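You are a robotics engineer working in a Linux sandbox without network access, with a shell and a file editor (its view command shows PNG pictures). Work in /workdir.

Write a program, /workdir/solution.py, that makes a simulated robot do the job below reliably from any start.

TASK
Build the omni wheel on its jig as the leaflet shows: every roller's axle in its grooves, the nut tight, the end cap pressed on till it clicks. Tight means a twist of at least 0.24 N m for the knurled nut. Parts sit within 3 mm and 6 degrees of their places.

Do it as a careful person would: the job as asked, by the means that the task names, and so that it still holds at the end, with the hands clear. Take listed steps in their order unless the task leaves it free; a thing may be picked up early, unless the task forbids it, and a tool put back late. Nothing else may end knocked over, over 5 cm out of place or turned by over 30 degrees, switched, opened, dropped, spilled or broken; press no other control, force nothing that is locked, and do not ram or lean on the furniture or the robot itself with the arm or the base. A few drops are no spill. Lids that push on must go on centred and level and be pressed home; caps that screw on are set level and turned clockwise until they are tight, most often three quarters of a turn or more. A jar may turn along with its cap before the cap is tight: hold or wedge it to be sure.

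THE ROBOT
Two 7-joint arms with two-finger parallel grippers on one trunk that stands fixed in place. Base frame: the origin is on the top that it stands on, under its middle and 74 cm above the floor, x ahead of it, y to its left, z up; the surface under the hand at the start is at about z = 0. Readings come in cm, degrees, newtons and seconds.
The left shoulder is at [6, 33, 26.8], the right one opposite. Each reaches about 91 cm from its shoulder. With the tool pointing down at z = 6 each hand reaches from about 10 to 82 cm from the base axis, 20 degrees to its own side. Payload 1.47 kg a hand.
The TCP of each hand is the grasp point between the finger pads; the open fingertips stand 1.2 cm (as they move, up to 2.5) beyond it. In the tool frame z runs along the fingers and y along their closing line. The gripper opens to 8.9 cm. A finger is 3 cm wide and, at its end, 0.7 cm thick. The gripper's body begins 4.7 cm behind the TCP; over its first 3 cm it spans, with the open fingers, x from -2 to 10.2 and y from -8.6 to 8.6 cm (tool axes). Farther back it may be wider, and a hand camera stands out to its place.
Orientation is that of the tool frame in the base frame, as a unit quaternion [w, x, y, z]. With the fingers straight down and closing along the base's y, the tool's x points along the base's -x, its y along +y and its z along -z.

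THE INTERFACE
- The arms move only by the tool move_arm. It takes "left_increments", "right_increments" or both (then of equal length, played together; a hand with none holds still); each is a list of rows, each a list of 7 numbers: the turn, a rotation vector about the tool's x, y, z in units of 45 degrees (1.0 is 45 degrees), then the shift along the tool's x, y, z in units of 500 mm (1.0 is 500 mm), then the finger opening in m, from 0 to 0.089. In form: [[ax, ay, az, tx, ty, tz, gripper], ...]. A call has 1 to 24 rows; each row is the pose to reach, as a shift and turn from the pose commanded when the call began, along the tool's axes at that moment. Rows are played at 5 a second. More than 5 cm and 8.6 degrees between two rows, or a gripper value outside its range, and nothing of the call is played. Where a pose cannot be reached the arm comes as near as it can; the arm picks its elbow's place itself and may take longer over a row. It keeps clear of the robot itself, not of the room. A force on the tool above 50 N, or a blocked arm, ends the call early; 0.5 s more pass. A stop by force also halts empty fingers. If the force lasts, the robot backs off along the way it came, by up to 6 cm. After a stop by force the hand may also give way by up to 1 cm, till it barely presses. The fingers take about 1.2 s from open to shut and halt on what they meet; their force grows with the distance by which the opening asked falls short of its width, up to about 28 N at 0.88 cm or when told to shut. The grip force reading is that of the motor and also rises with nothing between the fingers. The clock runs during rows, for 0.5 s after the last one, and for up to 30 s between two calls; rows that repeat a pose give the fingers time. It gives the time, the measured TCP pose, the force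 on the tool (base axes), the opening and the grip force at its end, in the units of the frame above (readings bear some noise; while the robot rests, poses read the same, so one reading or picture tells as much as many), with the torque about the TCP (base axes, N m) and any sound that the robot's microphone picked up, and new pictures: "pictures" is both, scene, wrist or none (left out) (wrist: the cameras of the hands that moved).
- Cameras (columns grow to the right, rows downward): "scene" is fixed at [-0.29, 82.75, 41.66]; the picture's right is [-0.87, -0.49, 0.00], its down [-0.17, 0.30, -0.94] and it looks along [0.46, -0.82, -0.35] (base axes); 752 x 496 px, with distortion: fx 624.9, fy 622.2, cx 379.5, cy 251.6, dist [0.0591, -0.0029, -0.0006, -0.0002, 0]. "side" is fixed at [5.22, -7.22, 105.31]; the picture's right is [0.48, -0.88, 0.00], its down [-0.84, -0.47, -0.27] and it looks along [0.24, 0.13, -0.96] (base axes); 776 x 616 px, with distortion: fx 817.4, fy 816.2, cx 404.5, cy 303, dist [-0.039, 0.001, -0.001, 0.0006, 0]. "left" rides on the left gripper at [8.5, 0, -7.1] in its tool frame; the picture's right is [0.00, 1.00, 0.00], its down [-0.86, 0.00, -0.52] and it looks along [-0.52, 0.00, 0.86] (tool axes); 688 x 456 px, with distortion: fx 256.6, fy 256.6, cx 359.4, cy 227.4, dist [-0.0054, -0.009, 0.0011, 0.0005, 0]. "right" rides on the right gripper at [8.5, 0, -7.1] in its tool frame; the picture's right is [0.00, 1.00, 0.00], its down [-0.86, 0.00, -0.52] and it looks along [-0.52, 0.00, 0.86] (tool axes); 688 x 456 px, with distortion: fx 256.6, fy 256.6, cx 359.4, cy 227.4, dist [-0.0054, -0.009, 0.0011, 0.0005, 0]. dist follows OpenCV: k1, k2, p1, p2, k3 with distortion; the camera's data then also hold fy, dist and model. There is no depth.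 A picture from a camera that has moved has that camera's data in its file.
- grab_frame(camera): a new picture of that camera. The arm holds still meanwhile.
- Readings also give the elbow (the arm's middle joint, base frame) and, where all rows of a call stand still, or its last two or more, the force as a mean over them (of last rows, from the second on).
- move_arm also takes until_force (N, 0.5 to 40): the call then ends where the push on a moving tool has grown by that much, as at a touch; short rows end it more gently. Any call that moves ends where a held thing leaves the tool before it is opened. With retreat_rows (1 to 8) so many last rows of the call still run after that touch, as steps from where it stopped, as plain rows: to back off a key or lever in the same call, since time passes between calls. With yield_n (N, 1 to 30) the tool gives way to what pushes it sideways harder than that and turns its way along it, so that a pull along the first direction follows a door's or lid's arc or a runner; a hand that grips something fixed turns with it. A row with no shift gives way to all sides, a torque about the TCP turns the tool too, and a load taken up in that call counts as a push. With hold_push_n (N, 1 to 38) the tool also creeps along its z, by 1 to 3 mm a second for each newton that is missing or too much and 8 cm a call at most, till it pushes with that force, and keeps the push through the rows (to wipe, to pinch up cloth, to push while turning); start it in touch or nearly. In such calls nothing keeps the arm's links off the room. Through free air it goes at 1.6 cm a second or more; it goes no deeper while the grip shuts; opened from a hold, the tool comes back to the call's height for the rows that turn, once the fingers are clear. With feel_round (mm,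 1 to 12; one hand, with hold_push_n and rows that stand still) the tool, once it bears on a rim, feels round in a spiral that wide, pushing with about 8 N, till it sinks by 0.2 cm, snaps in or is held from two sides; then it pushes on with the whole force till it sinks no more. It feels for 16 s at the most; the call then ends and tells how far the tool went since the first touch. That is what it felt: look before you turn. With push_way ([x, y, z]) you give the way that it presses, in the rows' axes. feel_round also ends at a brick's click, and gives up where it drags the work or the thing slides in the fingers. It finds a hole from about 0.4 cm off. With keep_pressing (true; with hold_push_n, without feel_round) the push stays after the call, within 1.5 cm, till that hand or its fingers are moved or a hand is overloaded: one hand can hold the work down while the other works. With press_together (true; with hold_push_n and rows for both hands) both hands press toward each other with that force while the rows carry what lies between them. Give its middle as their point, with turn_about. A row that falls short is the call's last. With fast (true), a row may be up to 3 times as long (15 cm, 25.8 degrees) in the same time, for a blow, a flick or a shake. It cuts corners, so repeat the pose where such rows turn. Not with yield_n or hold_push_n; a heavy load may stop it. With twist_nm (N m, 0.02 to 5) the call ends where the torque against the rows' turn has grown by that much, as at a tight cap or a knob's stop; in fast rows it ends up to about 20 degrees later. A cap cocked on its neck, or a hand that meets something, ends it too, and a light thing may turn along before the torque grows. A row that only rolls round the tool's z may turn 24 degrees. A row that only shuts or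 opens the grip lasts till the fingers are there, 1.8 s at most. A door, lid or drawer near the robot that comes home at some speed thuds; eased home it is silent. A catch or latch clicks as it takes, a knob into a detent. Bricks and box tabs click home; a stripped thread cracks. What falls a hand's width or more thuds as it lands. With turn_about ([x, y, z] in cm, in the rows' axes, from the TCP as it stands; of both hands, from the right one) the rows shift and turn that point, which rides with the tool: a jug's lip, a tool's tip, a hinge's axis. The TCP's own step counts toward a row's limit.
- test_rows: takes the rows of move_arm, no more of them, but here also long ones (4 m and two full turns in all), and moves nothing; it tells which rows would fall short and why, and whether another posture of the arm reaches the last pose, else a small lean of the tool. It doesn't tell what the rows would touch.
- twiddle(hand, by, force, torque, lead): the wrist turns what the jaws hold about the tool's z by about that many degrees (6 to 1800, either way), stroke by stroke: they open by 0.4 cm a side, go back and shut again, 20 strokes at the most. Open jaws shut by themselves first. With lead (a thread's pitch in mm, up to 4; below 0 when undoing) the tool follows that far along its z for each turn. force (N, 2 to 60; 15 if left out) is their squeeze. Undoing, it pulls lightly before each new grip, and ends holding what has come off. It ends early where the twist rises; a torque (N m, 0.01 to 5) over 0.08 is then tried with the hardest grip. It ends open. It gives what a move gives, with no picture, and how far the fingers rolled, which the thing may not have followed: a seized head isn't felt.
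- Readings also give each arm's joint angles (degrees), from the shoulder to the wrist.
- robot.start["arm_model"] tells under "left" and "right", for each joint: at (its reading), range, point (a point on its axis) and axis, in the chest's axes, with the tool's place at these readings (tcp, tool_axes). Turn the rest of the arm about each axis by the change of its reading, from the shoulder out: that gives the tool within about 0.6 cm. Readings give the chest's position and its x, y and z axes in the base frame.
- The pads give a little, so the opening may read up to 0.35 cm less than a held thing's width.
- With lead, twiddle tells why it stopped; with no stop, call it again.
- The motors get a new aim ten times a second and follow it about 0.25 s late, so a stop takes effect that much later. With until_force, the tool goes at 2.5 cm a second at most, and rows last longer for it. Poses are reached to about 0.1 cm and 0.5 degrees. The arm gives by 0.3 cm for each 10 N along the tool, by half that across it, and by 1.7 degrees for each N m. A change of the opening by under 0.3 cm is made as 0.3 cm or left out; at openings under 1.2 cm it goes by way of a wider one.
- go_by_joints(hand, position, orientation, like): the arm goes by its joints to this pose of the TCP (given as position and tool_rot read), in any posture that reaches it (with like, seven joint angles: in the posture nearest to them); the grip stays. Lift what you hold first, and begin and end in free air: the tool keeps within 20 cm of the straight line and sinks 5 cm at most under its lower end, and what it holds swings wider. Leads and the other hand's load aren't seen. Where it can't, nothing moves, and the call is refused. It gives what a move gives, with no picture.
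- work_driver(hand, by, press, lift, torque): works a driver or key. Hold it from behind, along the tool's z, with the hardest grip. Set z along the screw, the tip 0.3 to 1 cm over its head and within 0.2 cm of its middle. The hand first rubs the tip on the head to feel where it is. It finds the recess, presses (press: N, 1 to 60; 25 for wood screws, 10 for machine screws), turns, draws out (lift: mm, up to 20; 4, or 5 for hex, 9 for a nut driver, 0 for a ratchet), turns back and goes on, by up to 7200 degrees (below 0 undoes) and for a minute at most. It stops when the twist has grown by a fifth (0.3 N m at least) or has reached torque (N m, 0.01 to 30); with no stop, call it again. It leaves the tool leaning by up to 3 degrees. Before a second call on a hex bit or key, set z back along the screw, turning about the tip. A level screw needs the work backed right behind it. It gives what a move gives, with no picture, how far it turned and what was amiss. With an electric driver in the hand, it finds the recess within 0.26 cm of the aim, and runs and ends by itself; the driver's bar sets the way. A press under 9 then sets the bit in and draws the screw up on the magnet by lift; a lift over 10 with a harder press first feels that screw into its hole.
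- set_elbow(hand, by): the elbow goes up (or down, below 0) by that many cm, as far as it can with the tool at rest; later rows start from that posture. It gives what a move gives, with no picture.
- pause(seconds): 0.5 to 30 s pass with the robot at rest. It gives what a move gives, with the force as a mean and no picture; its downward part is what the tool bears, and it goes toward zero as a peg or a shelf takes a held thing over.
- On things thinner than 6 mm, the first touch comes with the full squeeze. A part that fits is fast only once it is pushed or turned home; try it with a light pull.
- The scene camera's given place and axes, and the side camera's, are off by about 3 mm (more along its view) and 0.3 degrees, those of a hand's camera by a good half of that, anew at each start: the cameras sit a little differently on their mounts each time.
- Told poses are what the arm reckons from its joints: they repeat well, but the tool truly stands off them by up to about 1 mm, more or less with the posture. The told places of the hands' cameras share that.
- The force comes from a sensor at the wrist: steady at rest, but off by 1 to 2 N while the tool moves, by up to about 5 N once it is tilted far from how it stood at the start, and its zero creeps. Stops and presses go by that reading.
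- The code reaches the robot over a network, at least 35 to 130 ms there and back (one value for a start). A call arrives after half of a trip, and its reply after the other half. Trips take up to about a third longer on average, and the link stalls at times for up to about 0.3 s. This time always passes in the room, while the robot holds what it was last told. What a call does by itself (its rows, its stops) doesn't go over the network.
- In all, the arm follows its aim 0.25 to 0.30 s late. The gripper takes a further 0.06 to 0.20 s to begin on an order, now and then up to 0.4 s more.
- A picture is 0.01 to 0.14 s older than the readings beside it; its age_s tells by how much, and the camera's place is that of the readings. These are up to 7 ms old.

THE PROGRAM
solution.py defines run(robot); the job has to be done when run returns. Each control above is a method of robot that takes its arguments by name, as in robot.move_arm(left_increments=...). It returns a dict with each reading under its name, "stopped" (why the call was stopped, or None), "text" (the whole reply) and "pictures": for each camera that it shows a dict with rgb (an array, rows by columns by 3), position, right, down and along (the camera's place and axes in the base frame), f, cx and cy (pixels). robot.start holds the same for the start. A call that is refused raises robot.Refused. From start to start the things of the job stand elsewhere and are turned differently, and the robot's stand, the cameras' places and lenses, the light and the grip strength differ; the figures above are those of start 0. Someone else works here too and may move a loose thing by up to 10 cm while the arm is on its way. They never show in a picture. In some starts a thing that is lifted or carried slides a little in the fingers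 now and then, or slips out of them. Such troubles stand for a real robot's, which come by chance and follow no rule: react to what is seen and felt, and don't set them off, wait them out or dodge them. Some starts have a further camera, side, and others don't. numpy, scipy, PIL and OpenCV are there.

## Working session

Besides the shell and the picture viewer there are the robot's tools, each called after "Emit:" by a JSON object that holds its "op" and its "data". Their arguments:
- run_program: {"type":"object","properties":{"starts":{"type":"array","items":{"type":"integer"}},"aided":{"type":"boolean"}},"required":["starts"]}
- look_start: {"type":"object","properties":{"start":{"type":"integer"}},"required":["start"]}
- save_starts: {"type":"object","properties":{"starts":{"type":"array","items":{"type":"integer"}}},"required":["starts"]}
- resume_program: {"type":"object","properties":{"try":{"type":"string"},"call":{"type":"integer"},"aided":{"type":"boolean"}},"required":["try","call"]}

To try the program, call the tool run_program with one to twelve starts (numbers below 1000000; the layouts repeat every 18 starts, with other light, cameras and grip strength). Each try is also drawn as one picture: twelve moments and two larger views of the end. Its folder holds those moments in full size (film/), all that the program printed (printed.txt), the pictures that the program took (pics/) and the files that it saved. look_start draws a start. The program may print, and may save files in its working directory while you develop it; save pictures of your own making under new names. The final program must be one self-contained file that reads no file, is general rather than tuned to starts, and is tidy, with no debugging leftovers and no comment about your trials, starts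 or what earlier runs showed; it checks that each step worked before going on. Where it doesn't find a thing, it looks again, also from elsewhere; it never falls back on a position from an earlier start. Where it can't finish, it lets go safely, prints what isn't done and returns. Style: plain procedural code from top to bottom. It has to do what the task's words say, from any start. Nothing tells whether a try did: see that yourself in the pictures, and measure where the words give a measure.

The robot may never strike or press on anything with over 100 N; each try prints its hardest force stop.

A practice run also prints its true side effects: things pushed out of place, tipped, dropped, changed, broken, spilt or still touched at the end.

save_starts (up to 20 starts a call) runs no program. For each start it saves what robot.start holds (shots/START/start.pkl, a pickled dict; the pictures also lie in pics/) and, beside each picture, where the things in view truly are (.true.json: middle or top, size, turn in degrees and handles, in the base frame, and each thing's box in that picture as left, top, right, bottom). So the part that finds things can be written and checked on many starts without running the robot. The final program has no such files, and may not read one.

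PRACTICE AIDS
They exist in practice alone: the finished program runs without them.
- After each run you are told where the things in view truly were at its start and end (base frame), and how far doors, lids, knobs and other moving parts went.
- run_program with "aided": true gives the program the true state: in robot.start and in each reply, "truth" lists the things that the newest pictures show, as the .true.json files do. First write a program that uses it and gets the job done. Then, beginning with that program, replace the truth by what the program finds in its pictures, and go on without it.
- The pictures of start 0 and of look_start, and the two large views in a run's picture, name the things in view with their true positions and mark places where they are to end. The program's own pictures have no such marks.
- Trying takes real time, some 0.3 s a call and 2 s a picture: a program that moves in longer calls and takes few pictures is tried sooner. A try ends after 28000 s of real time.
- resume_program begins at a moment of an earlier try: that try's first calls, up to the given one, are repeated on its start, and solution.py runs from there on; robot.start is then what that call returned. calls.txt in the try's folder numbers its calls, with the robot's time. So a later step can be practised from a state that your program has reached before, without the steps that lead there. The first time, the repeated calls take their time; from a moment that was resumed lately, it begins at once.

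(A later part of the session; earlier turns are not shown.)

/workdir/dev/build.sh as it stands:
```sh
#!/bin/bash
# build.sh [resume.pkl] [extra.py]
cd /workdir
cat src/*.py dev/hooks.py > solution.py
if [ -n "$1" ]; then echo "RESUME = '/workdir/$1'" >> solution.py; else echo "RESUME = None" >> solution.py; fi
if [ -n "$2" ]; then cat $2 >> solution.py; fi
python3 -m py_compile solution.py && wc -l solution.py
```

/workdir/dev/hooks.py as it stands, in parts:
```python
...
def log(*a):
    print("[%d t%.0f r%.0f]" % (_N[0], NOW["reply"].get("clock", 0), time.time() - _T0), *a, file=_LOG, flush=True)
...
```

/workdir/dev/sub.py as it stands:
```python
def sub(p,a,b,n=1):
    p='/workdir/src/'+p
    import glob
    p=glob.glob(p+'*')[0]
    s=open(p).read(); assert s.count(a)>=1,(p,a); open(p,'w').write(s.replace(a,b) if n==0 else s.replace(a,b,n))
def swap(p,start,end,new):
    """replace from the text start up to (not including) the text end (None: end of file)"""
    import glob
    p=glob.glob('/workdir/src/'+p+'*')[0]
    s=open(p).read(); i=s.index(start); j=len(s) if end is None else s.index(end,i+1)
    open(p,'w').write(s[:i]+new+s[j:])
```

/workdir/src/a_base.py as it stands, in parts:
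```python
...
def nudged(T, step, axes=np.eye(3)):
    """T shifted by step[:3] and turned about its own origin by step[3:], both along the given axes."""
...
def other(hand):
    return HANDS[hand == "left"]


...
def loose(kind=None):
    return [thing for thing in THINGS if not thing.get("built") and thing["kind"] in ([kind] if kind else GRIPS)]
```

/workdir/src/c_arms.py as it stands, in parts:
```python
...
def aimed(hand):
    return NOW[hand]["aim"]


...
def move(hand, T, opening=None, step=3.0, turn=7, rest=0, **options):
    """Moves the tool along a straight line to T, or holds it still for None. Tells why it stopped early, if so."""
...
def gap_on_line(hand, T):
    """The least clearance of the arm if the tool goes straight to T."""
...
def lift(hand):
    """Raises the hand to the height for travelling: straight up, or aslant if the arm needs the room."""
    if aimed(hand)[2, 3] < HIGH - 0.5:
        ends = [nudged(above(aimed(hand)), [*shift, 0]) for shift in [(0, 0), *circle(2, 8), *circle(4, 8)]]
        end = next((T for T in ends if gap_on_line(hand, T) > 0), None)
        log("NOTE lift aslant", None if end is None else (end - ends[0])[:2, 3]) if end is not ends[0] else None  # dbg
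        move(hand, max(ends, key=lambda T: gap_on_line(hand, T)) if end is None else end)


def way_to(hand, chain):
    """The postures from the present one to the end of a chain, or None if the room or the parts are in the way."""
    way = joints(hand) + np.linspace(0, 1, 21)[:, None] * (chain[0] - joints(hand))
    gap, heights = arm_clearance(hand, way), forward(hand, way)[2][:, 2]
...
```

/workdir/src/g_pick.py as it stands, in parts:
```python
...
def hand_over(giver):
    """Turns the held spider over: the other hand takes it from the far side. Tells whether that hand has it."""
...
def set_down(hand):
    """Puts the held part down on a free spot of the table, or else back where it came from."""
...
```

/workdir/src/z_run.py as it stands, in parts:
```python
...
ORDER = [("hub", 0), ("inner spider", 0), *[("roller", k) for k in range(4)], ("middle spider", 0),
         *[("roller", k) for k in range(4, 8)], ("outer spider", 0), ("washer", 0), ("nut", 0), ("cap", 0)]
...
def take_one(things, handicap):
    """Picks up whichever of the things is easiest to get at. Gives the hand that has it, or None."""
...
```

View /workdir/pics/a.png

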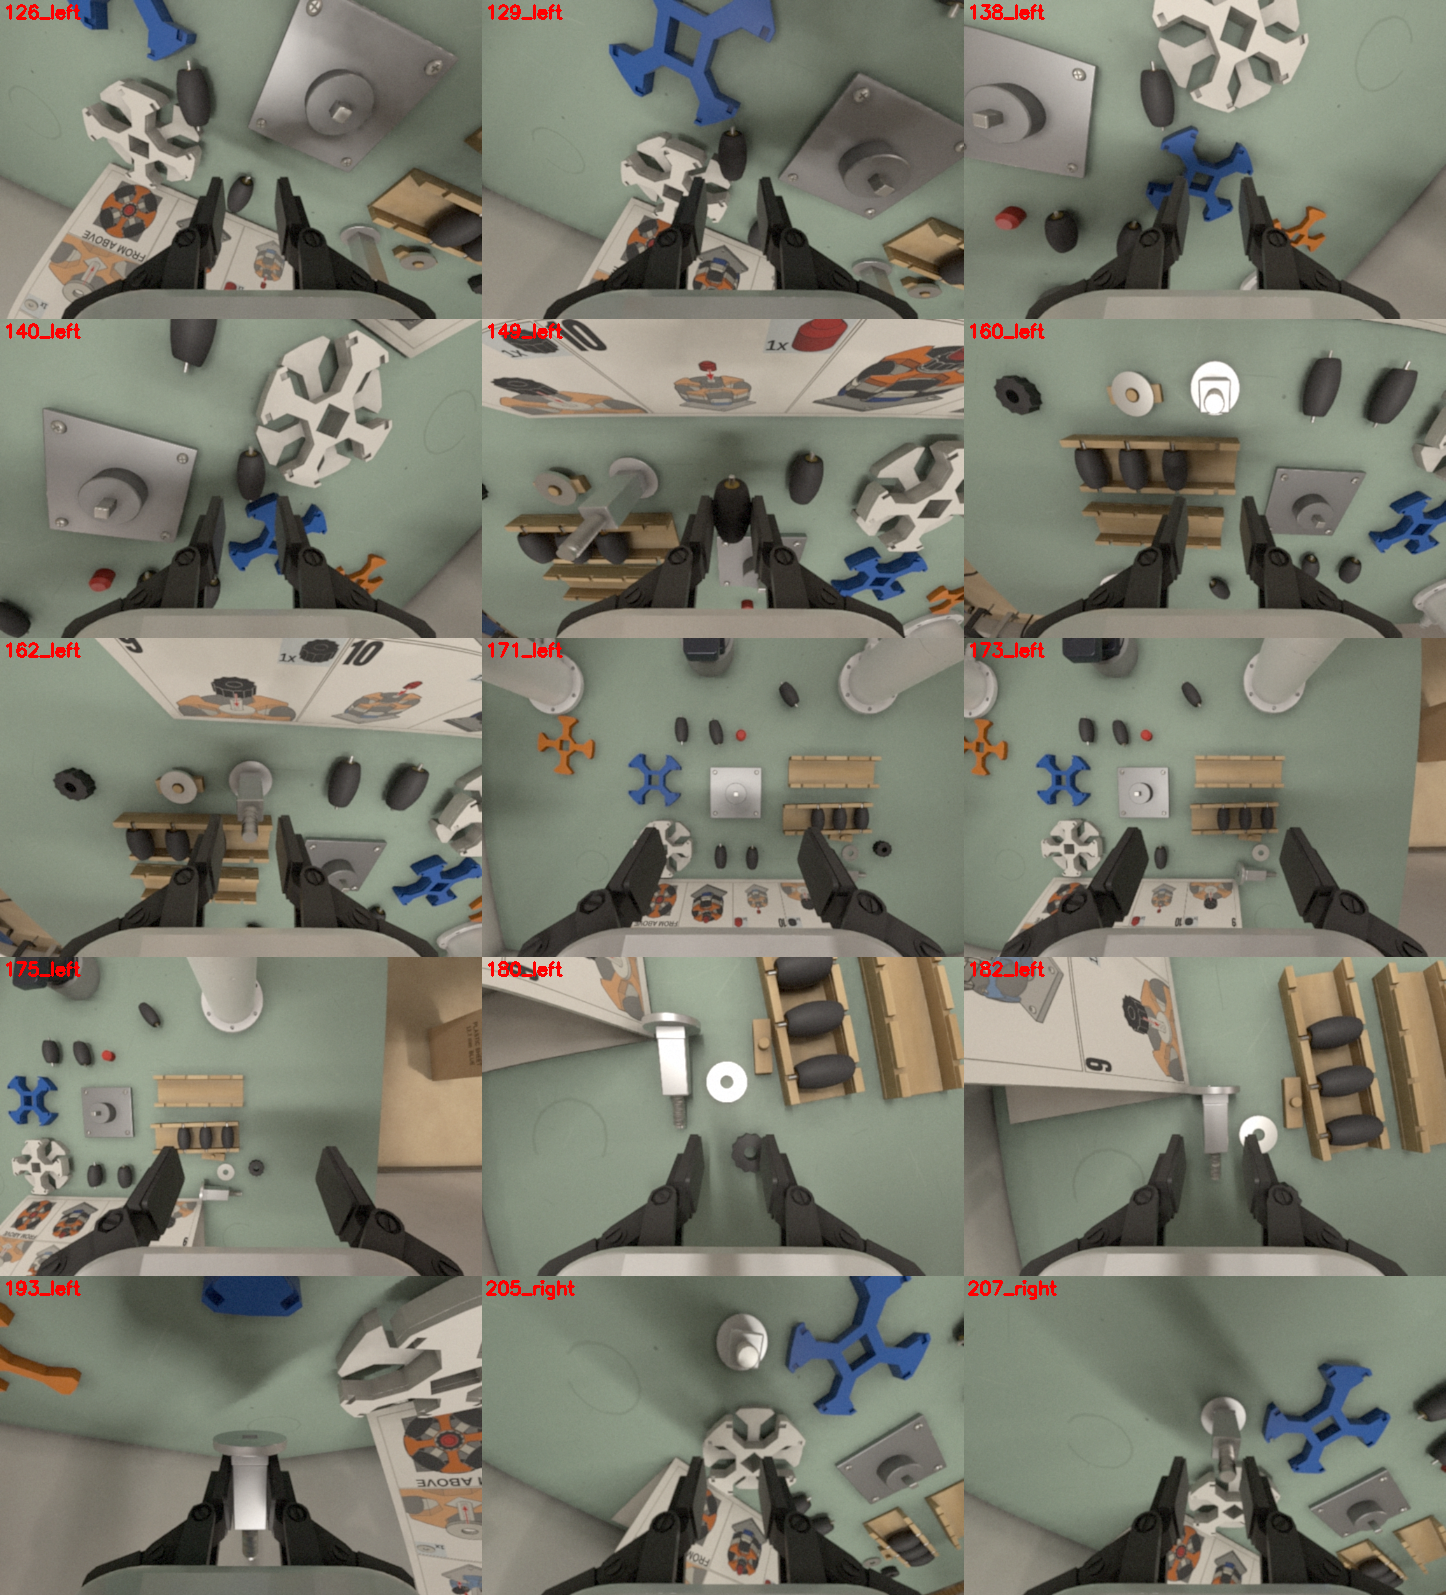

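```bash
cd /workdir && grep -v "REFUSED\|spot \[\|detect\|accept" runs/048_start247/log.txt | cut -c1-260 | tail -48; grep -c REFUSED runs/048*/log.txt; grep -h "hand-over\|grooves\|there\|NOTE" runs/048_start2{48,49,50}/log.txt | cut -c1-200
```

```text
[156 t367 r462] travel: detour left [ 14.9   9.5  89.  121.3 -11.   58.9 -15. ]
[156 t367 r465] go over: making room left 25 12
[157 t370 r467] travel: detour left [ 14.9   9.5  89.  121.3 -11.   58.9 -15. ]
[157 t370 r467] go over: making room left 25 0
[157 t370 r468] go over: making room left 0 0
[157 t370 r468] travel: detour left [ 14.9   9.5  89.  121.3 -11.   58.9 -15. ]
[157 t370 r470] go over: making room left 25 12
[158 t372 r472] travel: detour left [ 14.9   9.5  89.  121.3 -11.   58.9 -15. ]
[158 t372 r472] go over: making room left 25 0
[158 t372 r473] go over: making room left 1 0
[158 t372 r473] travel: detour left [ 14.9   9.5  89.  121.3 -11.   58.9 -15. ]
[158 t372 r475] go over: making room left 25 12
[159 t374 r477] travel: detour left [ 14.9   9.5  89.  121.3 -11.   58.9 -15. ]
[159 t374 r477] go over: making room left 25 0
[159 t374 r477] go over: making room left 12 0
[159 t374 r478] travel: detour left [ 14.9   9.5  89.  121.3 -11.   58.9 -15. ]
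[159 t374 r481] go over: making room left 25 12
[160 t377 r483] travel: detour left [ 14.9   9.5  89.  121.3 -11.   58.9 -15. ]
[160 t377 r483] go over: making room left 25 0
[160 t377 r484] go over: making room left 10 0
[160 t377 r484] travel: detour left [ 14.9   9.5  89.  121.3 -11.   58.9 -15. ]
[160 t377 r487] go over: making room left 25 12
[161 t380 r489] travel: detour left [ 14.9   9.5  89.  121.3 -11.   58.9 -15. ]
[161 t380 r489] go over: making room left 25 0
[161 t380 r489] go over: making room left 3 0
[161 t380 r490] travel: detour left [ 14.9   9.5  89.  121.3 -11.   58.9 -15. ]
[161 t380 r493] go over: making room left 25 12
[162 t383 r494] travel: detour left [ 14.9   9.5  89.  121.3 -11.   58.9 -15. ]
[162 t383 r494] go over: making room left 25 0
[162 t383 r495] go over: making room left 4 0
[162 t383 r496] travel: detour left [ 14.9   9.5  89.  121.3 -11.   58.9 -15. ]
[162 t383 r498] go over: making room left 25 12
[163 t386 r500] travel: detour left [ 14.9   9.5  89.  121.3 -11.   58.9 -15. ]
[163 t386 r500] go over: making room left 25 0
[163 t386 r501] go over: making room left 15 0
[163 t386 r501] travel: detour left [ 14.9   9.5  89.  121.3 -11.   58.9 -15. ]
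[163 t386 r504] go over: making room left 25 12
[164 t389 r506] travel: detour left [ 14.9   9.5  89.  121.3 -11.   58.9 -15. ]
[164 t389 r506] go over: making room left 25 0
[164 t389 r507] go over: making room left 14 0
[164 t389 r508] travel: detour left [ 14.9   9.5  89.  121.3 -11.   58.9 -15. ]
[164 t389 r511] go over: making room left 25 12
[165 t392 r513] travel: detour left [ 14.9   9.5  89.  121.3 -11.   58.9 -15. ]
[165 t392 r513] go over: making room left 25 0
[168 t399 r522]   grip [-0.    0.    0.01 -0.03 -0.07 -0.02] merit 0.80 0 | true-est [-0.   -0.01 -0.07] dyaw -0.0 tilt 0
[170 t405 r528]       move_arm stopped=stopped in row 11 (left hand): the force on the tool changed by as much as was asked; the commanded pose now lies on the row's line, as far along as the tool got | stopped in row 11 (left hand): the force on the tool chan
[170 t405 r528]   set down [-0.03 -0.01  0.03  0.06 -0.11 -0.17] F [1.1, -0.3, 0.8] M [0.12, 0.18, 0.02] w 4.75
[175 t414 r535]       NOTE posture go_by_joints left [ -81.7   85.6  143.5  127.7  -47.1  125.8 -117.1] gap 10.2 asked [-50. 103. 158. 123. -50. 152. -91.]
runs/048_start247/log.txt:130
runs/048_start248/log.txt:0
runs/048_start249/log.txt:2
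runs/048_start250/log.txt:3
[98 t205 r254]   grooves 0.86 of 36
[103 t213 r263]   hand-over [-0.    0.06 -0.    0.45 -0.34 -0.52] merit 0.63 | true-est [ 0.01 -0.07  0.02] dyaw 27.1 tilt 90
[105 t217 r267]   there [ 0.01  0.05 -0.06  0.09 -0.04 -0.02] F [1.0, 0.6, 0.6] M [-0.26, 0.0, 0.19] w 6.40
[150 t313 r362]   grooves 0.97 of 34
[155 t321 r372]   hand-over [-0.02 -0.27  0.05  1.17 -0.31 -0.62] merit 0.44 
[157 t324 r375]   there [ 0.04  0.05  0.05 -0.02  0.26 -0.  ] F [0.6, 0.1, 0.7] M [-0.28, -0.01, 0.13] w 6.47
[214 t414 r466]   grooves 0.00 of 36
[219 t422 r476]   hand-over [-0.    0.08 -0.02  0.33 -0.32 -0.47] merit 0.72 | true-est [-0.01 -0.12  0.08] dyaw 19.8 tilt 90
[221 t426 r479]   there [ 0.02  0.02 -0.   -0.18  0.17  0.1 ] F [1.2, 0.0, 0.8] M [-0.27, -0.01, 0.22] w 6.47
[288 t524 r593]   grooves 0.03 of 32
[293 t538 r608]   hand-over [-0.    0.43  0.   -0.64 -0.13  0.19] merit 0.68 | true-est [ 0.08 -0.02 -0.  ] dyaw 9.6 tilt 90
[295 t541 r612]   there [ 0.01  0.02  0.02 -0.03 -0.2  -0.06] F [-0.6, 0.4, 0.8] M [0.14, 0.03, 0.07] w 6.44
[99 t220 r269]   grooves 0.88 of 34
[99 t220 r270]       REFUSED go_by_joints it found no way there; nothing moved
[99 t220 r270]       REFUSED go_by_joints it found no way there; nothing moved
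[104 t232 r286]   hand-over [ 0.07 -0.07  0.    0.04  0.   -0.57] merit 0.66 | true-est [-0.05  0.    0.01] dyaw -44.3 tilt 90
[106 t236 r289]   there [-0.02  0.03 -0.04  0.09 -0.23  0.17] F [1.0, 0.6, -0.7] M [0.12, 0.15, 0.06] w 6.40
[131 t282 r334]   grooves 0.97 of 34
[136 t292 r345]   hand-over [-0.02  0.5  -0.    0.44 -0.11  0.23] merit 0.50 | true-est [ 0.04 -0.39  0.01] dyaw -0.2 tilt 90
[138 t296 r348]   there [ 0.01  0.01  0.02 -0.01  0.34 -0.19] F [-0.4, 0.8, 0.7] M [0.11, -0.01, 0.06] w 6.45
[195 t390 r444]   grooves 0.06 of 36
[200 t400 r455]   hand-over [ 0.03  0.05  0.02  0.04 -0.04 -0.05] merit 0.79 | true-est [-0.02 -0.06 -0.03] dyaw 14.9 tilt 90
[202 t403 r459]   there [ 0.03 -0.04  0.04  0.08  0.01 -0.12] F [-0.3, 0.7, 0.7] M [0.1, 0.0, 0.06] w 6.45
[270 t510 r582]   grooves 0.00 of 36
[275 t522 r595]   hand-over [-0.    0.16 -0.   -0.38 -0.28 -0.1 ] merit 0.78 | true-est [ 0.01 -0.07  0.  ] dyaw -41.6 tilt 90
[277 t526 r598]   there [-0.04  0.02 -0.02 -0.05  0.14 -0.02] F [-0.1, 0.9, 0.9] M [0.12, -0.01, 0.0] w 6.45
[120 t259 r298]   grooves 0.83 of 36
[125 t270 r310]   hand-over [-0.05 -0.03 -0.04 -0.11  0.22  0.13] merit 0.65 | true-est [-0.03  0.04  0.05] dyaw 34.0 tilt 90
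[127 t274 r313]   there [-0.02  0.07  0.01 -0.13  0.07  0.11] F [0.3, 0.1, -0.5] M [0.2, 0.09, 0.05] w 6.44
[152 t318 r354]   grooves 0.94 of 32
[157 t327 r365]   hand-over [ 0.08  0.42  0.03  0.48 -0.25 -0.13] merit 0.48 
[159 t331 r368]   there [ 0.03  0.02  0.01 -0.13 -0.26 -0.12] F [0.8, -1.6, 0.4] M [0.08, 0.0, -0.15] w 6.44
[219 t430 r468]   grooves 0.08 of 36
[224 t440 r479]   hand-over [ 0.07  0.02  0.04 -0.44 -0.36 -0.26] merit 0.80 | true-est [-0.05  0.02 -0.04] dyaw 12.3 tilt 90
[226 t444 r482]   there [ 0.01  0.01  0.01  0.26  0.01 -0.15] F [0.7, -1.5, 0.6] M [0.08, 0.0, -0.15] w 6.44
[295 t543 r602]   grooves 0.03 of 36
[295 t543 r606]       REFUSED go_by_joints it found no way there; nothing moved
[295 t543 r607]       REFUSED go_by_joints it found no way there; nothing moved
[295 t543 r607]       REFUSED go_by_joints it found no way there; nothing moved
[300 t558 r619]   hand-over [-0.08 -0.11 -0.06 -0.22  0.14  0.2 ] merit 0.76 | true-est [0.05 0.13 0.07] dyaw 23.9 tilt 90
[302 t561 r622]   there [ 0.01  0.04 -0.02  0.22 -0.19  0.01] F [0.4, -0.2, -0.4] M [0.17, 0.09, 0.06] w 6.44
```

View /workdir/runs/048_start247/film.png

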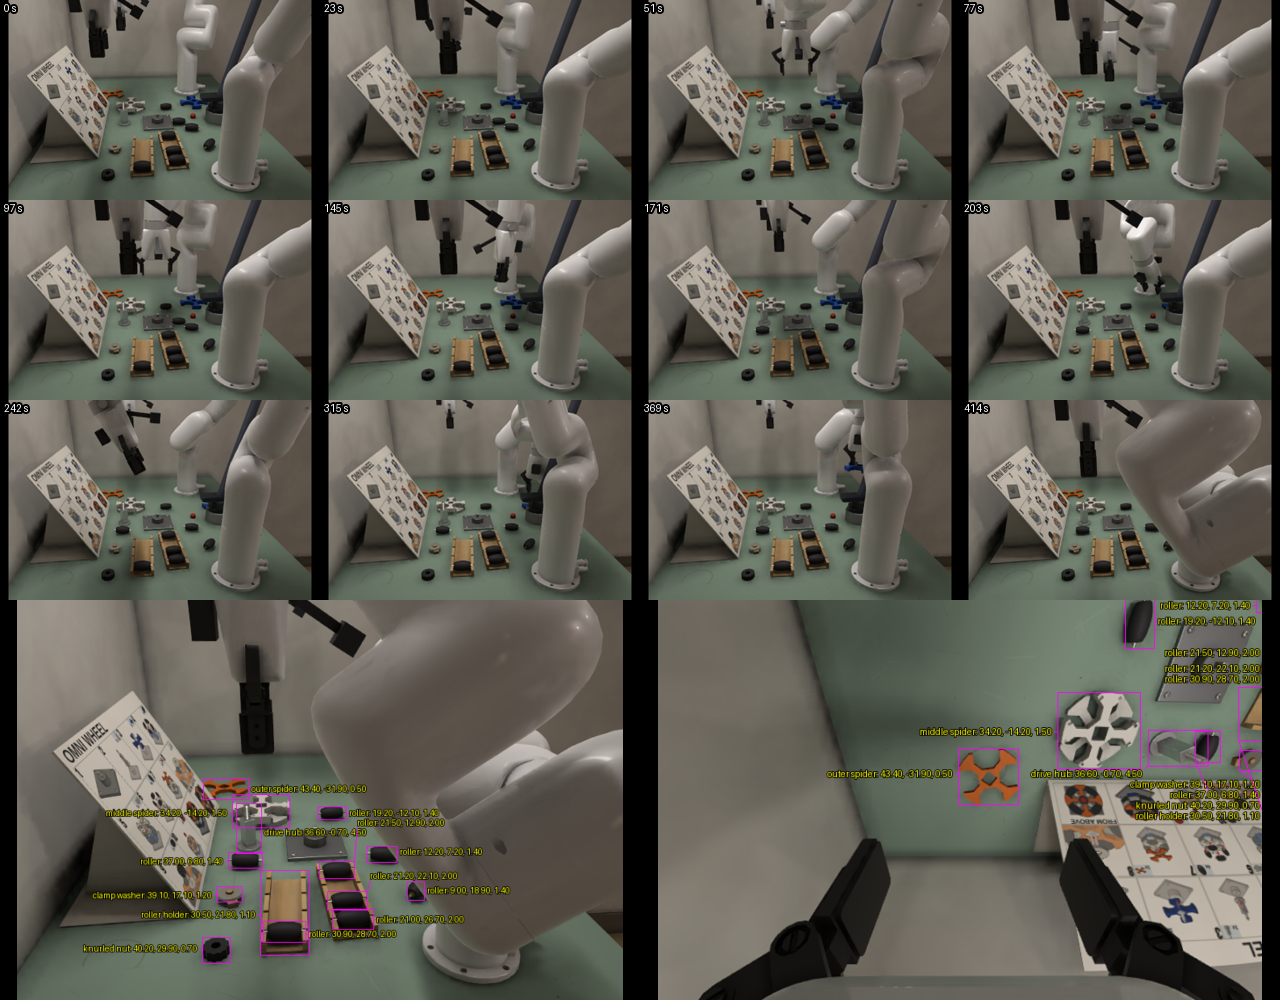

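```bash
cd /workdir && grep -v "spot \[\|detect\|accept\|in the way" runs/048_start247/log.txt | cut -c1-230 | awk -F'[][ ]' '$2>=68' | head -64; awk '$1>=68 && $1<=135' runs/048_start247/joints.txt
```

```text
[68 t163 r204] checkpoint aside
[68 t163 r205] plan inner spider (5.93 -16.56 -0.00 y46.2 t0.0) cost 33 left (array([0. , 0. , 2.8]), array([-90.,   0.,   0.]), 6.44, '')
[70 t167 r209] go over: making room left 20 0
[70 t167 r209] travel: detour left [  39.1  -48.4  -27.2  133.9  -19.9   91.2 -160.2]
[71 t169 r210] go over: making room left 20 0
[71 t169 r210] travel: detour left [  39.1  -48.4  -27.2  133.9  -19.9   91.2 -160.2]
[72 t171 r213]       aim left [ 0.1   0.15 -0.02  0.    0.    0.11]
[72 t171 r213] go over: making room left 20 0
[72 t171 r213] plan inner spider (5.93 -16.56 -0.00 y46.2 t0.0) cost 64 left (array([0. , 0. , 2.8]), array([180.,   0.,   0.]), 6.44, '')
[72 t171 r213] go over: making room left 17 0
[72 t171 r214] travel: detour left [  55.6  -13.9   -1.7  119.6   -0.5   74.2 -125.8]
[73 t175 r216] go over: making room left 17 0
[73 t175 r216] travel: detour left [  38.9  -48.3  -27.   133.9  -19.9   90.9 -160.2]
[74 t178 r219] go over: making room left 17 0
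[74 t178 r219] plan inner spider (5.93 -16.56 -0.00 y46.2 t0.0) cost 82 right (array([-0.1,  0. ,  3.7]), array([180., -28.,   0.]), 5.58, 'POOR')
[78 t186 r227] pick (5.93 -16.56 -0.00 y46.2 t0.0) -> (5.93 -16.57 -0.00 y46.1 t0.0) merit 0.79 | true-est [-0.03 -0.03 -0.02] dyaw -0.1 tilt 0
[81 t192 r231] gripped F [-2.2, 1.2, 0.9] M [-0.11, -0.32, 0.16] w 2.92 0.0 [-0.01  0.02  0.02  0.1  -0.03 -0.06]
[81 t192 r231] NOTE bad grip
[84 t196 r235] plan inner spider (5.93 -16.57 -0.00 y46.1 t0.0) cost 92 right (array([-0.1, -0. ,  3.7]), array([ 0., 28.,  0.]), 5.58, 'POOR')
[92 t208 r248] pick (5.93 -16.57 -0.00 y46.1 t0.0) -> (5.57 -16.15 -0.00 y48.7 t0.0) merit 0.00 | true-est [-8.67  3.75 -0.02] dyaw 6.3 tilt 0
[92 t208 r248] LOST inner spider (5.57 -16.15 -0.00 y48.7 t0.0)
[128 t298 r354] plan inner spider (-3.09 -12.44 -0.00 y55.3 t0.0) cost 22 left (array([-0. , -0. ,  2.8]), array([-0.,  0., -0.]), 6.44, '')
[129 t308 r359] go over: making room left 14 0
[133 t315 r365] pick (-3.09 -12.44 -0.00 y55.3 t0.0) -> (-3.11 -12.39 0.00 y55.2 t0.0) merit 0.81 | true-est [ 0.01 -0.01 -0.03] dyaw -0.2 tilt 0
[136 t321 r369] gripped F [0.6, 0.5, 0.4] M [-0.06, 0.12, 0.02] w 4.80 27.7 [-0.02 -0.06 -0.01 -0.05  0.1   0.06]
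[139 t324 r373]   grip [ 0.05  0.02 -0.01  0.09 -0.2   0.09] merit 0.79 0 | true-est [ 0.05 -0.02  0.01] dyaw -0.2 tilt 0
[139 t324 r373]   grooves 0.83 of 36
[139 t324 r373] lacks False
[139 t324 r373] handed False
[139 t324 r373] go over: making room left 0 0
[139 t324 r373] travel: detour left [ 14.8   9.4  89.1 121.3 -11.   58.9 -15. ]
[139 t324 r375]       REFUSED go_by_joints it found no way there; nothing moved
[139 t324 r375]       REFUSED go_by_joints it found no way there; nothing moved
[139 t324 r376]       REFUSED go_by_joints it found no way there; nothing moved
[139 t324 r376]       REFUSED go_by_joints it found no way there; nothing moved
[139 t324 r376] go over: making room left 25 12
[140 t326 r378]       REFUSED go_by_joints it found no way there; nothing moved
[140 t326 r378] travel: detour left [ 14.9   9.5  89.  121.3 -11.   58.9 -15. ]
[140 t326 r378] go over: making room left 25 0
[140 t326 r379] go over: making room left 0 0
[140 t326 r379] travel: detour left [ 14.9   9.5  89.  121.3 -11.   58.9 -15. ]
[140 t326 r380]       REFUSED go_by_joints it found no way there; nothing moved
[140 t326 r380]       REFUSED go_by_joints it found no way there; nothing moved
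[140 t326 r381]       REFUSED go_by_joints it found no way there; nothing moved
[140 t326 r381]       REFUSED go_by_joints it found no way there; nothing moved
[140 t326 r381] go over: making room left 25 12
[141 t328 r383]       REFUSED go_by_joints it found no way there; nothing moved
[141 t328 r383] travel: detour left [ 14.9   9.5  89.  121.3 -11.   58.9 -15. ]
[141 t328 r383] go over: making room left 25 0
[141 t328 r384] go over: making room left 0 0
[141 t328 r384] travel: detour left [ 14.9   9.5  89.  121.3 -11.   58.9 -15. ]
[141 t328 r385]       REFUSED go_by_joints it found no way there; nothing moved
[141 t328 r385]       REFUSED go_by_joints it found no way there; nothing moved
[141 t328 r386]       REFUSED go_by_joints it found no way there; nothing moved
[141 t328 r386]       REFUSED go_by_joints it found no way there; nothing moved
[141 t328 r386] go over: making room left 25 12
[142 t331 r388]       REFUSED go_by_joints it found no way there; nothing moved
[142 t331 r388] travel: detour left [ 14.9   9.5  89.  121.3 -11.   58.9 -15. ]
[142 t331 r388] go over: making room left 25 0
[142 t331 r389] go over: making room left 0 0
[142 t331 r389] travel: detour left [ 14.9   9.5  89.  121.3 -11.   58.9 -15. ]
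[142 t331 r390]       REFUSED go_by_joints it found no way there; nothing moved
[142 t331 r391]       REFUSED go_by_joints it found no way there; nothing moved
[142 t331 r391]       REFUSED go_by_joints it found no way there; nothing moved
68 move_arm right 51.8 17.1 0.5 119.3 -0.9 43.2 54.1 gap 10.6 off 0 
69 move_arm right 51.2 8.1 1.2 111.9 -0.7 59.6 53.9 gap 10.6 off 0 
70 go_by_joints right -30.1 -43.6 16.9 134.7 11.6 87.7 162.0 gap 8.5 off 1 
71 go_by_joints left 39.1 -48.4 -27.2 133.9 -19.9 91.2 -160.2 gap 10.6 off 0 
72 go_by_joints left 55.6 -13.9 -1.7 119.6 -0.5 74.2 -125.8 gap 10.6 off 1 
73 go_by_joints left 38.9 -48.3 -27.0 133.9 -19.9 90.9 -160.2 gap 10.6 off 0 
74 go_by_joints left 55.6 -14.1 -1.5 119.9 -0.3 74.0 -125.7 gap 10.6 off 1 
75 go_by_joints left 38.7 -48.4 -26.8 134.0 -19.9 91.0 -160.2 gap 10.6 off 0 
76 go_by_joints right 31.2 -42.2 33.5 150.7 24.4 96.1 2.0 gap 7.3 off 1 
77 move_arm right 29.7 -27.8 44.1 161.7 29.7 70.9 1.7 gap 9.1 off 0 
79 move_arm right 30.7 -24.7 46.7 165.3 32.3 64.2 1.8 gap 7.2 off 0 
80 move_arm right 31.3 -21.1 49.0 168.0 34.5 58.1 2.0 gap 5.7 off 0 
81 move_arm right 31.3 -21.0 49.1 168.0 34.4 58.1 2.0 gap 5.7 off 0 
82 move_arm right 31.3 -21.0 49.1 168.0 34.4 58.1 2.0 gap 5.7 off 0 
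83 move_arm right 31.0 -24.1 46.9 165.9 32.7 63.0 1.9 gap 6.9 off 0 
84 move_arm right 32.8 -34.5 42.6 163.9 32.1 75.1 1.0 gap 7.6 off 0 
85 move_arm right 34.2 -46.0 31.3 153.1 24.8 97.7 2.5 gap 6.2 off 0 
86 go_by_joints right 77.6 -35.1 -6.8 152.2 8.5 88.2 -155.5 gap 5.8 off 0 
87 move_arm right 78.3 -20.9 -7.4 163.1 10.4 63.7 -161.0 gap 8.0 off 0 
89 move_arm right 71.8 -12.4 -13.4 157.3 3.7 62.1 -169.2 gap 9.3 off 0 
91 move_arm right 77.7 -21.2 -6.4 163.2 10.7 63.7 -160.8 gap 8.0 off 0 
93 move_arm right 76.4 -35.5 -5.5 152.4 8.8 88.1 -155.7 gap 5.7 off 0 
94 go_by_joints right 42.0 -3.7 -4.1 110.6 15.6 94.0 -143.8 gap 10.6 off 1 
95 move_arm right 42.0 -3.7 -4.1 110.6 15.6 94.0 -143.9 gap 10.6 off 0 
97 go_by_joints right 24.4 -17.8 -4.3 123.7 8.0 98.3 -159.7 gap 10.6 off 1 
99 go_by_joints right -53.3 -30.3 40.4 126.5 9.9 102.6 158.6 gap 10.6 off 0 
101 go_by_joints right -37.2 -45.0 21.5 134.3 14.9 88.9 157.7 gap 9.0 off 0 
102 go_by_joints left 41.0 -3.6 -3.2 110.5 15.4 94.1 -144.0 gap 10.6 off 1 
104 go_by_joints left 22.5 -18.2 -3.5 124.2 7.5 98.6 -161.3 gap 10.6 off 0 
106 go_by_joints left 59.8 -38.7 -50.0 125.3 -19.6 107.1 -158.3 gap 10.6 off 1 
108 go_by_joints left 39.3 -48.3 -27.3 133.8 -19.9 91.2 -160.2 gap 10.6 off 0 
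109 go_by_joints right 26.2 -3.8 11.2 110.6 16.2 94.2 -144.5 gap 10.6 off 5 
111 go_by_joints right 24.0 -17.6 -3.7 123.6 7.9 98.4 -159.9 gap 10.6 off 0 
113 go_by_joints right -53.9 -30.7 40.7 126.6 10.3 102.7 158.2 gap 10.6 off 0 
115 go_by_joints right -37.3 -45.4 21.4 134.4 15.0 88.8 157.7 gap 8.9 off 1 
116 go_by_joints left 43.0 -16.7 2.5 123.8 18.9 91.7 -137.3 gap 10.6 off 0 
118 go_by_joints left 23.2 -35.3 0.5 137.2 10.3 101.9 -156.6 gap 10.6 off 0 
120 go_by_joints left 39.8 -50.4 -32.6 138.5 -15.7 111.6 -159.7 gap 9.0 off 0 
122 go_by_joints left 39.2 -48.0 -27.3 133.7 -19.8 91.2 -160.1 gap 10.6 off 0 
123 go_by_joints right 41.9 -16.8 3.8 124.0 19.3 91.7 -137.3 gap 10.6 off 1 
125 go_by_joints right 28.4 -35.0 -2.4 137.2 10.4 100.7 -153.3 gap 7.4 off 2 
127 go_by_joints right -34.3 -44.2 21.5 139.6 5.7 107.3 158.6 gap 6.8 off 1 
129 go_by_joints right -35.2 -44.3 20.2 134.2 14.0 88.8 158.9 gap 9.0 off 0 
130 go_by_joints right -20.0 -41.9 10.5 134.9 7.1 86.6 167.2 gap 8.3 off 2 
131 go_by_joints left 15.4 11.8 89.4 120.8 -13.7 59.6 -12.9 gap 4.1 off 0 
132 move_arm left 40.6 24.4 62.2 127.6 -30.9 44.9 -1.2 gap 3.2 off 0 
134 move_arm left 45.2 28.0 56.6 127.9 -36.0 41.6 2.3 gap 3.0 off 0 
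135 move_arm left 48.7 31.1 52.2 127.8 -40.2 39.1 5.0 gap 2.8 off 0 
```

```bash
cd /workdir && cat > /tmp/e.py <<'EOF'
exec(open('dev/sub.py').read())
sub('c_', '''    """Raises the hand to the height for travelling: straight up, or aslant if the arm needs the room."""
''', '''    """Raises the hand to the height for travelling, aslant if the arm needs the room, and ahead of the mast."""
''')
sub('c_', '''        move(hand, max(ends, key=lambda T: gap_on_line(hand, T)) if end is None else end)
''', '''        move(hand, max(ends, key=lambda T: gap_on_line(hand, T)) if end is None else end)
    ahead = nudged(aimed(hand), [20 - aimed(hand)[0, 3]])
    if aimed(hand)[0, 3] < 4 and gap_on_line(hand, ahead) > 0:
        log("NOTE ahead of the mast", hand)  # dbg
        move(hand, ahead, until_force=10)
''')
EOF
python3 /tmp/e.py; cat > dev/x_flip2.py <<'EOF'

_build_wheel = build_wheel
def build_wheel():
    hand = "left"
    lift(hand)
    ok = hand_over(hand)
    log("handed", ok)
    set_down(other(hand) if ok else hand)
    for kind in ("outer spider",):
        for _ in range(8):
            hand = take_one(loose(kind), {})
            if hand: break
        ok = hand_over(hand)
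        log("handed", ok)
        set_down(other(hand) if ok else hand)
    ORDER[2:] = []
    _build_wheel()
EOF
dev/build.sh runs/048_start247/d139_grooves.pkl dev/x_flip2.py; sed -n 137,141p runs/048_start247/calls.txt; awk '$1>=98 && $1<=114' runs/048_start249/joints.txt;  awk '$1>=290 && $1<=312' runs/048_start250/joints.txt
```

```text
2022 solution.py
137 322.0 s move_arm
138 323.6 s move_arm
139 323.7 s grab_frame
140 325.9 s go_by_joints
141 328.5 s go_by_joints
98 move_arm left 73.4 10.5 3.3 108.6 -0.8 60.9 91.4 gap 6.1 off 0 
100 go_by_joints left 66.5 -60.3 -55.6 148.0 51.1 50.2 -101.7 gap 10.6 off 0 
101 go_by_joints right -26.2 -22.5 4.6 141.5 80.2 110.1 148.9 gap 10.5 off 1 
102 move_arm left 93.3 -51.2 -53.6 143.4 74.5 28.9 -117.4 gap 10.6 off 0 
103 move_arm right -19.2 -27.2 13.6 145.1 91.7 99.5 151.3 gap 10.6 off 0 
105 move_arm right -16.7 -27.8 16.9 145.6 96.5 95.3 151.5 gap 10.6 off 0 
106 move_arm right -16.3 -28.0 21.2 145.2 100.3 92.5 151.7 gap 10.6 off 0 
107 move_arm right -16.3 -28.0 21.2 145.2 100.3 92.5 151.9 gap 10.6 off 0 
108 move_arm left 93.4 -51.3 -53.6 143.3 74.4 28.9 -117.8 gap 10.6 off 0 
109 move_arm left 88.8 -52.8 -52.9 145.0 70.8 31.4 -115.0 gap 10.6 off 0 
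110 move_arm left 86.3 -51.4 -48.1 141.6 68.5 32.7 -107.6 gap 10.6 off 0 
111 move_arm left 69.5 -59.4 -50.2 144.6 53.4 47.1 -97.7 gap 10.6 off 0 
112 move_arm right -22.3 -25.5 7.9 144.6 85.9 104.9 150.1 gap 10.6 off 0 
113 go_by_joints left 39.2 -48.5 -27.3 133.9 -19.8 91.0 -160.3 gap 10.6 off 0 
114 go_by_joints right 8.4 -36.5 1.5 153.8 1.2 62.6 99.1 gap 10.6 off 2 
290 move_arm left 61.4 23.5 0.1 115.2 -0.3 41.3 106.5 gap 10.6 off 0 
291 move_arm left 61.4 26.4 0.1 115.6 -0.4 38.0 106.6 gap 8.8 off 0 
292 move_arm left 61.4 26.2 0.1 115.6 -0.3 38.1 106.5 gap 8.9 off 0 
293 move_arm left 61.4 22.7 0.1 115.3 -0.4 41.9 106.6 gap 10.6 off 0 
294 move_arm left 60.8 11.8 0.7 107.0 -0.4 61.2 106.5 gap 10.6 off 0 
296 go_by_joints left 63.3 -56.0 -54.4 147.4 55.6 54.4 -105.2 gap 10.6 off 1 
297 go_by_joints right -21.3 -21.9 -1.1 141.5 78.6 109.1 103.3 gap 9.4 off 0 
298 move_arm left 86.6 -44.4 -50.8 142.7 80.6 36.9 -120.3 gap 10.6 off 0 
299 move_arm right -14.7 -26.8 8.2 145.6 90.0 98.3 105.5 gap 10.6 off 0 
301 move_arm right -12.3 -26.8 11.4 145.5 93.7 94.7 105.7 gap 10.6 off 0 
302 move_arm right -10.2 -26.7 14.4 145.1 97.2 91.1 105.8 gap 10.6 off 0 
303 move_arm right -10.2 -26.8 14.4 145.2 97.2 91.2 106.0 gap 10.6 off 0 
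304 move_arm left 86.5 -44.3 -50.7 142.8 80.6 36.8 -120.4 gap 10.6 off 0 
305 move_arm left 83.3 -47.2 -50.6 144.4 76.1 37.9 -117.6 gap 10.6 off 0 
306 move_arm left 80.9 -46.8 -45.9 141.0 73.7 38.3 -110.3 gap 10.6 off 0 
307 move_arm left 65.3 -55.2 -48.8 144.1 58.2 51.6 -100.9 gap 10.6 off 0 
308 move_arm right -16.6 -24.3 1.5 143.8 83.1 103.8 104.4 gap 10.6 off 0 
309 go_by_joints left 39.0 -48.7 -27.1 134.0 -19.9 91.0 -159.9 gap 10.6 off 0 
310 go_by_joints right 59.1 -15.1 2.4 137.5 0.9 57.8 104.6 gap 10.6 off 2 
311 move_arm right 58.7 -12.8 2.8 140.4 1.0 52.8 104.6 gap 10.6 off 0 
```

Emit:
{"op": "resume_program", "data": {"try": "048_start247", "call": 139, "aided": true}}

```text
start 247: the program ran to its end; ended at 831 s after 407 calls; force stops 0; side effects: none; picture: runs/049_start247/film.png
truly, at the start (base frame, cm): drive hub middle [36.6, -0.7, 4.5], turned -62.0 degrees; inner spider middle [5.9, -16.6, 0.8], turned 46.0 degrees; middle spider middle [34.2, -14.2, 1.5], turned -91.0 degrees; outer spider middle [43.4, -31.9, 0.5], turned -126.0 degrees; clamp washer middle [39.1, 17.1, 1.2], turned -74.0 degrees; roller middle [21.0, 26.7, 2.0], turned -88.0 degrees; roller middle [21.2, 22.1, 2.0], turned -88.0 degrees; roller middle [12.2, 7.2, 1.4], turned -101.0 degrees; roller middle [21.5, 12.9, 2.0], turned -88.0 degrees; roller middle [30.9, 28.7, 2.0], turned -93.0 degrees; roller middle [9.0, 18.9, 1.4], turned 137.0 degrees; roller middle [16.0, 2.1, 1.4], turned 91.0 degrees; roller middle [19.2, -12.1, 1.4], turned -87.0 degrees; knurled nut middle [40.2, 29.9, 0.7], turned -126.0 degrees; end cap middle [9.3, -2.9, 0.8], turned -63.0 degrees; washer rest middle [39.1, 17.1, 0.9], turned -74.0 degrees
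truly, at the end (base frame, cm): drive hub middle [24.0, 0.5, 7.3], turned 3.0 degrees; inner spider middle [24.0, 0.5, 4.2], turned 93.0 degrees; middle spider middle [34.2, -14.2, 1.5], turned -91.0 degrees; outer spider middle [34.1, -29.0, 0.5], turned 90.0 degrees; clamp washer middle [39.1, 17.1, 1.2], turned -74.0 degrees; roller middle [21.0, 26.7, 2.0], turned -88.0 degrees; roller middle [21.2, 22.1, 2.0], turned -88.0 degrees; roller middle [12.2, 7.2, 1.4], turned -101.0 degrees; roller middle [21.5, 12.9, 2.0], turned -88.0 degrees; roller middle [30.9, 28.7, 2.0], turned -93.0 degrees; roller middle [9.0, 18.9, 1.4], turned 137.0 degrees; roller middle [37.0, 6.8, 1.4], turned 90.0 degrees; roller middle [19.2, -12.1, 1.4], turned -87.0 degrees; knurled nut middle [40.2, 29.9, 0.7], turned -126.0 degrees; end cap middle [9.3, -2.9, 0.8], turned -63.0 degrees; roller holder middle [30.5, 21.8, 1.1], turned -93.0 degrees
The outer spider has slipped out of the fingers; looking for it.
The inner spider has slipped out of the fingers; looking for it.
The wheel is built.
```

```bash
cd /workdir; grep -v "spot \[\|detect\|in the way\|move_arm stopped=stopped" runs/049_start247/log.txt | cut -c1-210 | head -90; ls runs/049_start247/*over*
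```

```text
[139 t324 r208] [('jig', '(23.98 0.51 -0.00 y0.1 t0.0)'), ('tray', '(30.48 21.82 0.00 y86.8 t0.0)'), ('tray', '(21.22 19.81 -0.00 y92.1 t0.0)'), ('middle spider', '(34.17 -14.16 0.00 y-1.4 t0.0)'), ('outer spid
[139 t324 r208] NOTE ahead of the mast left
[140 t326 r210]       move_arm stopped=None | left hand out of reach, approached as far as the arm can: row 2 (row 2: the arm would meet the other arm; short by 1.1 cm and 0.0 degrees)
[140 t326 r211] handed False
[140 t326 r211] NOTE ahead of the mast left
[141 t328 r213]       move_arm stopped=None | left hand out of reach, approached as far as the arm can: row 1 (row 1: the arm would meet the other arm; short by 2.6 cm and 0.0 degrees)
[141 t328 r213] go over: making room left 0 0
[141 t328 r213] travel: detour left [  3.4  12.   95.5 122.5 -13.8  59.3 -18.6]
[141 t328 r213]       REFUSED go_by_joints it found no way there; nothing moved
[141 t328 r214]       REFUSED go_by_joints it found no way there; nothing moved
[141 t328 r214]       REFUSED go_by_joints it found no way there; nothing moved
[141 t328 r215]       REFUSED go_by_joints it found no way there; nothing moved
[141 t328 r215] go over: making room left 19 10
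[141 t328 r215] travel: detour left [  3.4  12.   95.5 122.5 -13.8  59.3 -18.6]
[141 t328 r217]       REFUSED go_by_joints it found no way there; nothing moved
[141 t328 r217]       REFUSED go_by_joints it found no way there; nothing moved
[141 t328 r218]       REFUSED go_by_joints it found no way there; nothing moved
[141 t328 r218]       REFUSED go_by_joints it found no way there; nothing moved
[141 t328 r218] go over: making room left 25 10
[141 t328 r219] NOTE ahead of the mast left
[142 t332 r221]       move_arm stopped=None | left hand out of reach, approached as far as the arm can: row 1 (row 1: the arm would meet the other arm; short by 2.6 cm and 0.0 degrees)
[142 t332 r222] go over: making room left 0 0
[142 t332 r222] travel: detour left [  3.4  12.   95.5 122.5 -13.8  59.3 -18.6]
[142 t332 r222]       REFUSED go_by_joints it found no way there; nothing moved
[142 t332 r223]       REFUSED go_by_joints it found no way there; nothing moved
[142 t332 r224]       REFUSED go_by_joints it found no way there; nothing moved
[142 t332 r224]       REFUSED go_by_joints it found no way there; nothing moved
[142 t332 r224] go over: making room left 19 10
[142 t332 r225] travel: detour left [  3.4  12.   95.5 122.5 -13.8  59.3 -18.6]
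[142 t332 r227]       REFUSED go_by_joints it found no way there; nothing moved
[142 t332 r227]       REFUSED go_by_joints it found no way there; nothing moved
[142 t332 r227]       REFUSED go_by_joints it found no way there; nothing moved
[142 t332 r228]       REFUSED go_by_joints it found no way there; nothing moved
[142 t332 r228] go over: making room left 25 10
[142 t332 r229] NOTE ahead of the mast left
[143 t335 r230]       move_arm stopped=None | left hand out of reach, approached as far as the arm can: row 1 (row 1: the arm would meet the other arm; short by 2.6 cm and 0.0 degrees)
[143 t335 r230] go over: making room left 0 0
[143 t335 r230] travel: detour left [  3.4  12.   95.5 122.5 -13.8  59.3 -18.6]
[143 t335 r231]       REFUSED go_by_joints it found no way there; nothing moved
[143 t335 r231]       REFUSED go_by_joints it found no way there; nothing moved
[143 t335 r232]       REFUSED go_by_joints it found no way there; nothing moved
[143 t335 r232]       REFUSED go_by_joints it found no way there; nothing moved
[143 t335 r232] go over: making room left 19 10
[143 t335 r233] travel: detour left [  3.4  12.   95.5 122.5 -13.8  59.3 -18.6]
[143 t335 r234]       REFUSED go_by_joints it found no way there; nothing moved
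[143 t335 r235]       REFUSED go_by_joints it found no way there; nothing moved
[143 t335 r235]       REFUSED go_by_joints it found no way there; nothing moved
[143 t335 r236]       REFUSED go_by_joints it found no way there; nothing moved
[143 t335 r236] go over: making room left 25 10
[143 t335 r237] NOTE ahead of the mast left
[144 t339 r238]       move_arm stopped=None | left hand out of reach, approached as far as the arm can: row 1 (row 1: the arm would meet the other arm; short by 2.6 cm and 0.0 degrees)
[144 t339 r238] go over: making room left 0 0
[144 t339 r238] travel: detour left [  3.4  12.   95.5 122.5 -13.8  59.3 -18.6]
[144 t339 r239]       REFUSED go_by_joints it found no way there; nothing moved
[144 t339 r239]       REFUSED go_by_joints it found no way there; nothing moved
[144 t339 r240]       REFUSED go_by_joints it found no way there; nothing moved
[144 t339 r240]       REFUSED go_by_joints it found no way there; nothing moved
[144 t339 r240] go over: making room left 19 10
[144 t339 r241] travel: detour left [  3.4  12.   95.5 122.5 -13.8  59.3 -18.6]
[144 t339 r242]       REFUSED go_by_joints it found no way there; nothing moved
[144 t339 r242]       REFUSED go_by_joints it found no way there; nothing moved
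[144 t339 r243]       REFUSED go_by_joints it found no way there; nothing moved
[144 t339 r243]       REFUSED go_by_joints it found no way there; nothing moved
[144 t339 r243] go over: making room left 25 10
[144 t339 r244] NOTE ahead of the mast left
[145 t343 r246]       move_arm stopped=None | left hand out of reach, approached as far as the arm can: row 1 (row 1: the arm would meet the other arm; short by 2.6 cm and 0.0 degrees)
[145 t343 r246] go over: making room left 0 0
[145 t343 r246] travel: detour left [  3.4  12.   95.5 122.5 -13.8  59.3 -18.6]
[145 t343 r247]       REFUSED go_by_joints it found no way there; nothing moved
[145 t343 r247]       REFUSED go_by_joints it found no way there; nothing moved
[145 t343 r247]       REFUSED go_by_joints it found no way there; nothing moved
[145 t343 r248]       REFUSED go_by_joints it found no way there; nothing moved
[145 t343 r248] go over: making room left 19 10
[145 t343 r249] travel: detour left [  3.4  12.   95.5 122.5 -13.8  59.3 -18.6]
[145 t343 r249]       REFUSED go_by_joints it found no way there; nothing moved
[145 t343 r250]       REFUSED go_by_joints it found no way there; nothing moved
[145 t343 r250]       REFUSED go_by_joints it found no way there; nothing moved
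[145 t343 r251]       REFUSED go_by_joints it found no way there; nothing moved
[145 t343 r251] go over: making room left 25 10
[145 t343 r251] NOTE ahead of the mast left
[146 t346 r253]       move_arm stopped=None | left hand out of reach, approached as far as the arm can: row 1 (row 1: the arm would meet the other arm; short by 2.6 cm and 0.0 degrees)
[146 t346 r253] go over: making room left 0 0
[146 t346 r253] travel: detour left [  3.4  12.   95.5 122.5 -13.8  59.3 -18.6]
[146 t346 r253]       REFUSED go_by_joints it found no way there; nothing moved
[146 t346 r254]       REFUSED go_by_joints it found no way there; nothing moved
[146 t346 r254]       REFUSED go_by_joints it found no way there; nothing moved
[146 t346 r255]       REFUSED go_by_joints it found no way there; nothing moved
[146 t346 r255] go over: making room left 19 10
[146 t346 r256] travel: detour left [  3.4  12.   95.5 122.5 -13.8  59.3 -18.6]
[146 t346 r257]       REFUSED go_by_joints it found no way there; nothing movedls: cannot access 'runs/049_start247/*over*': No such file or directory
```

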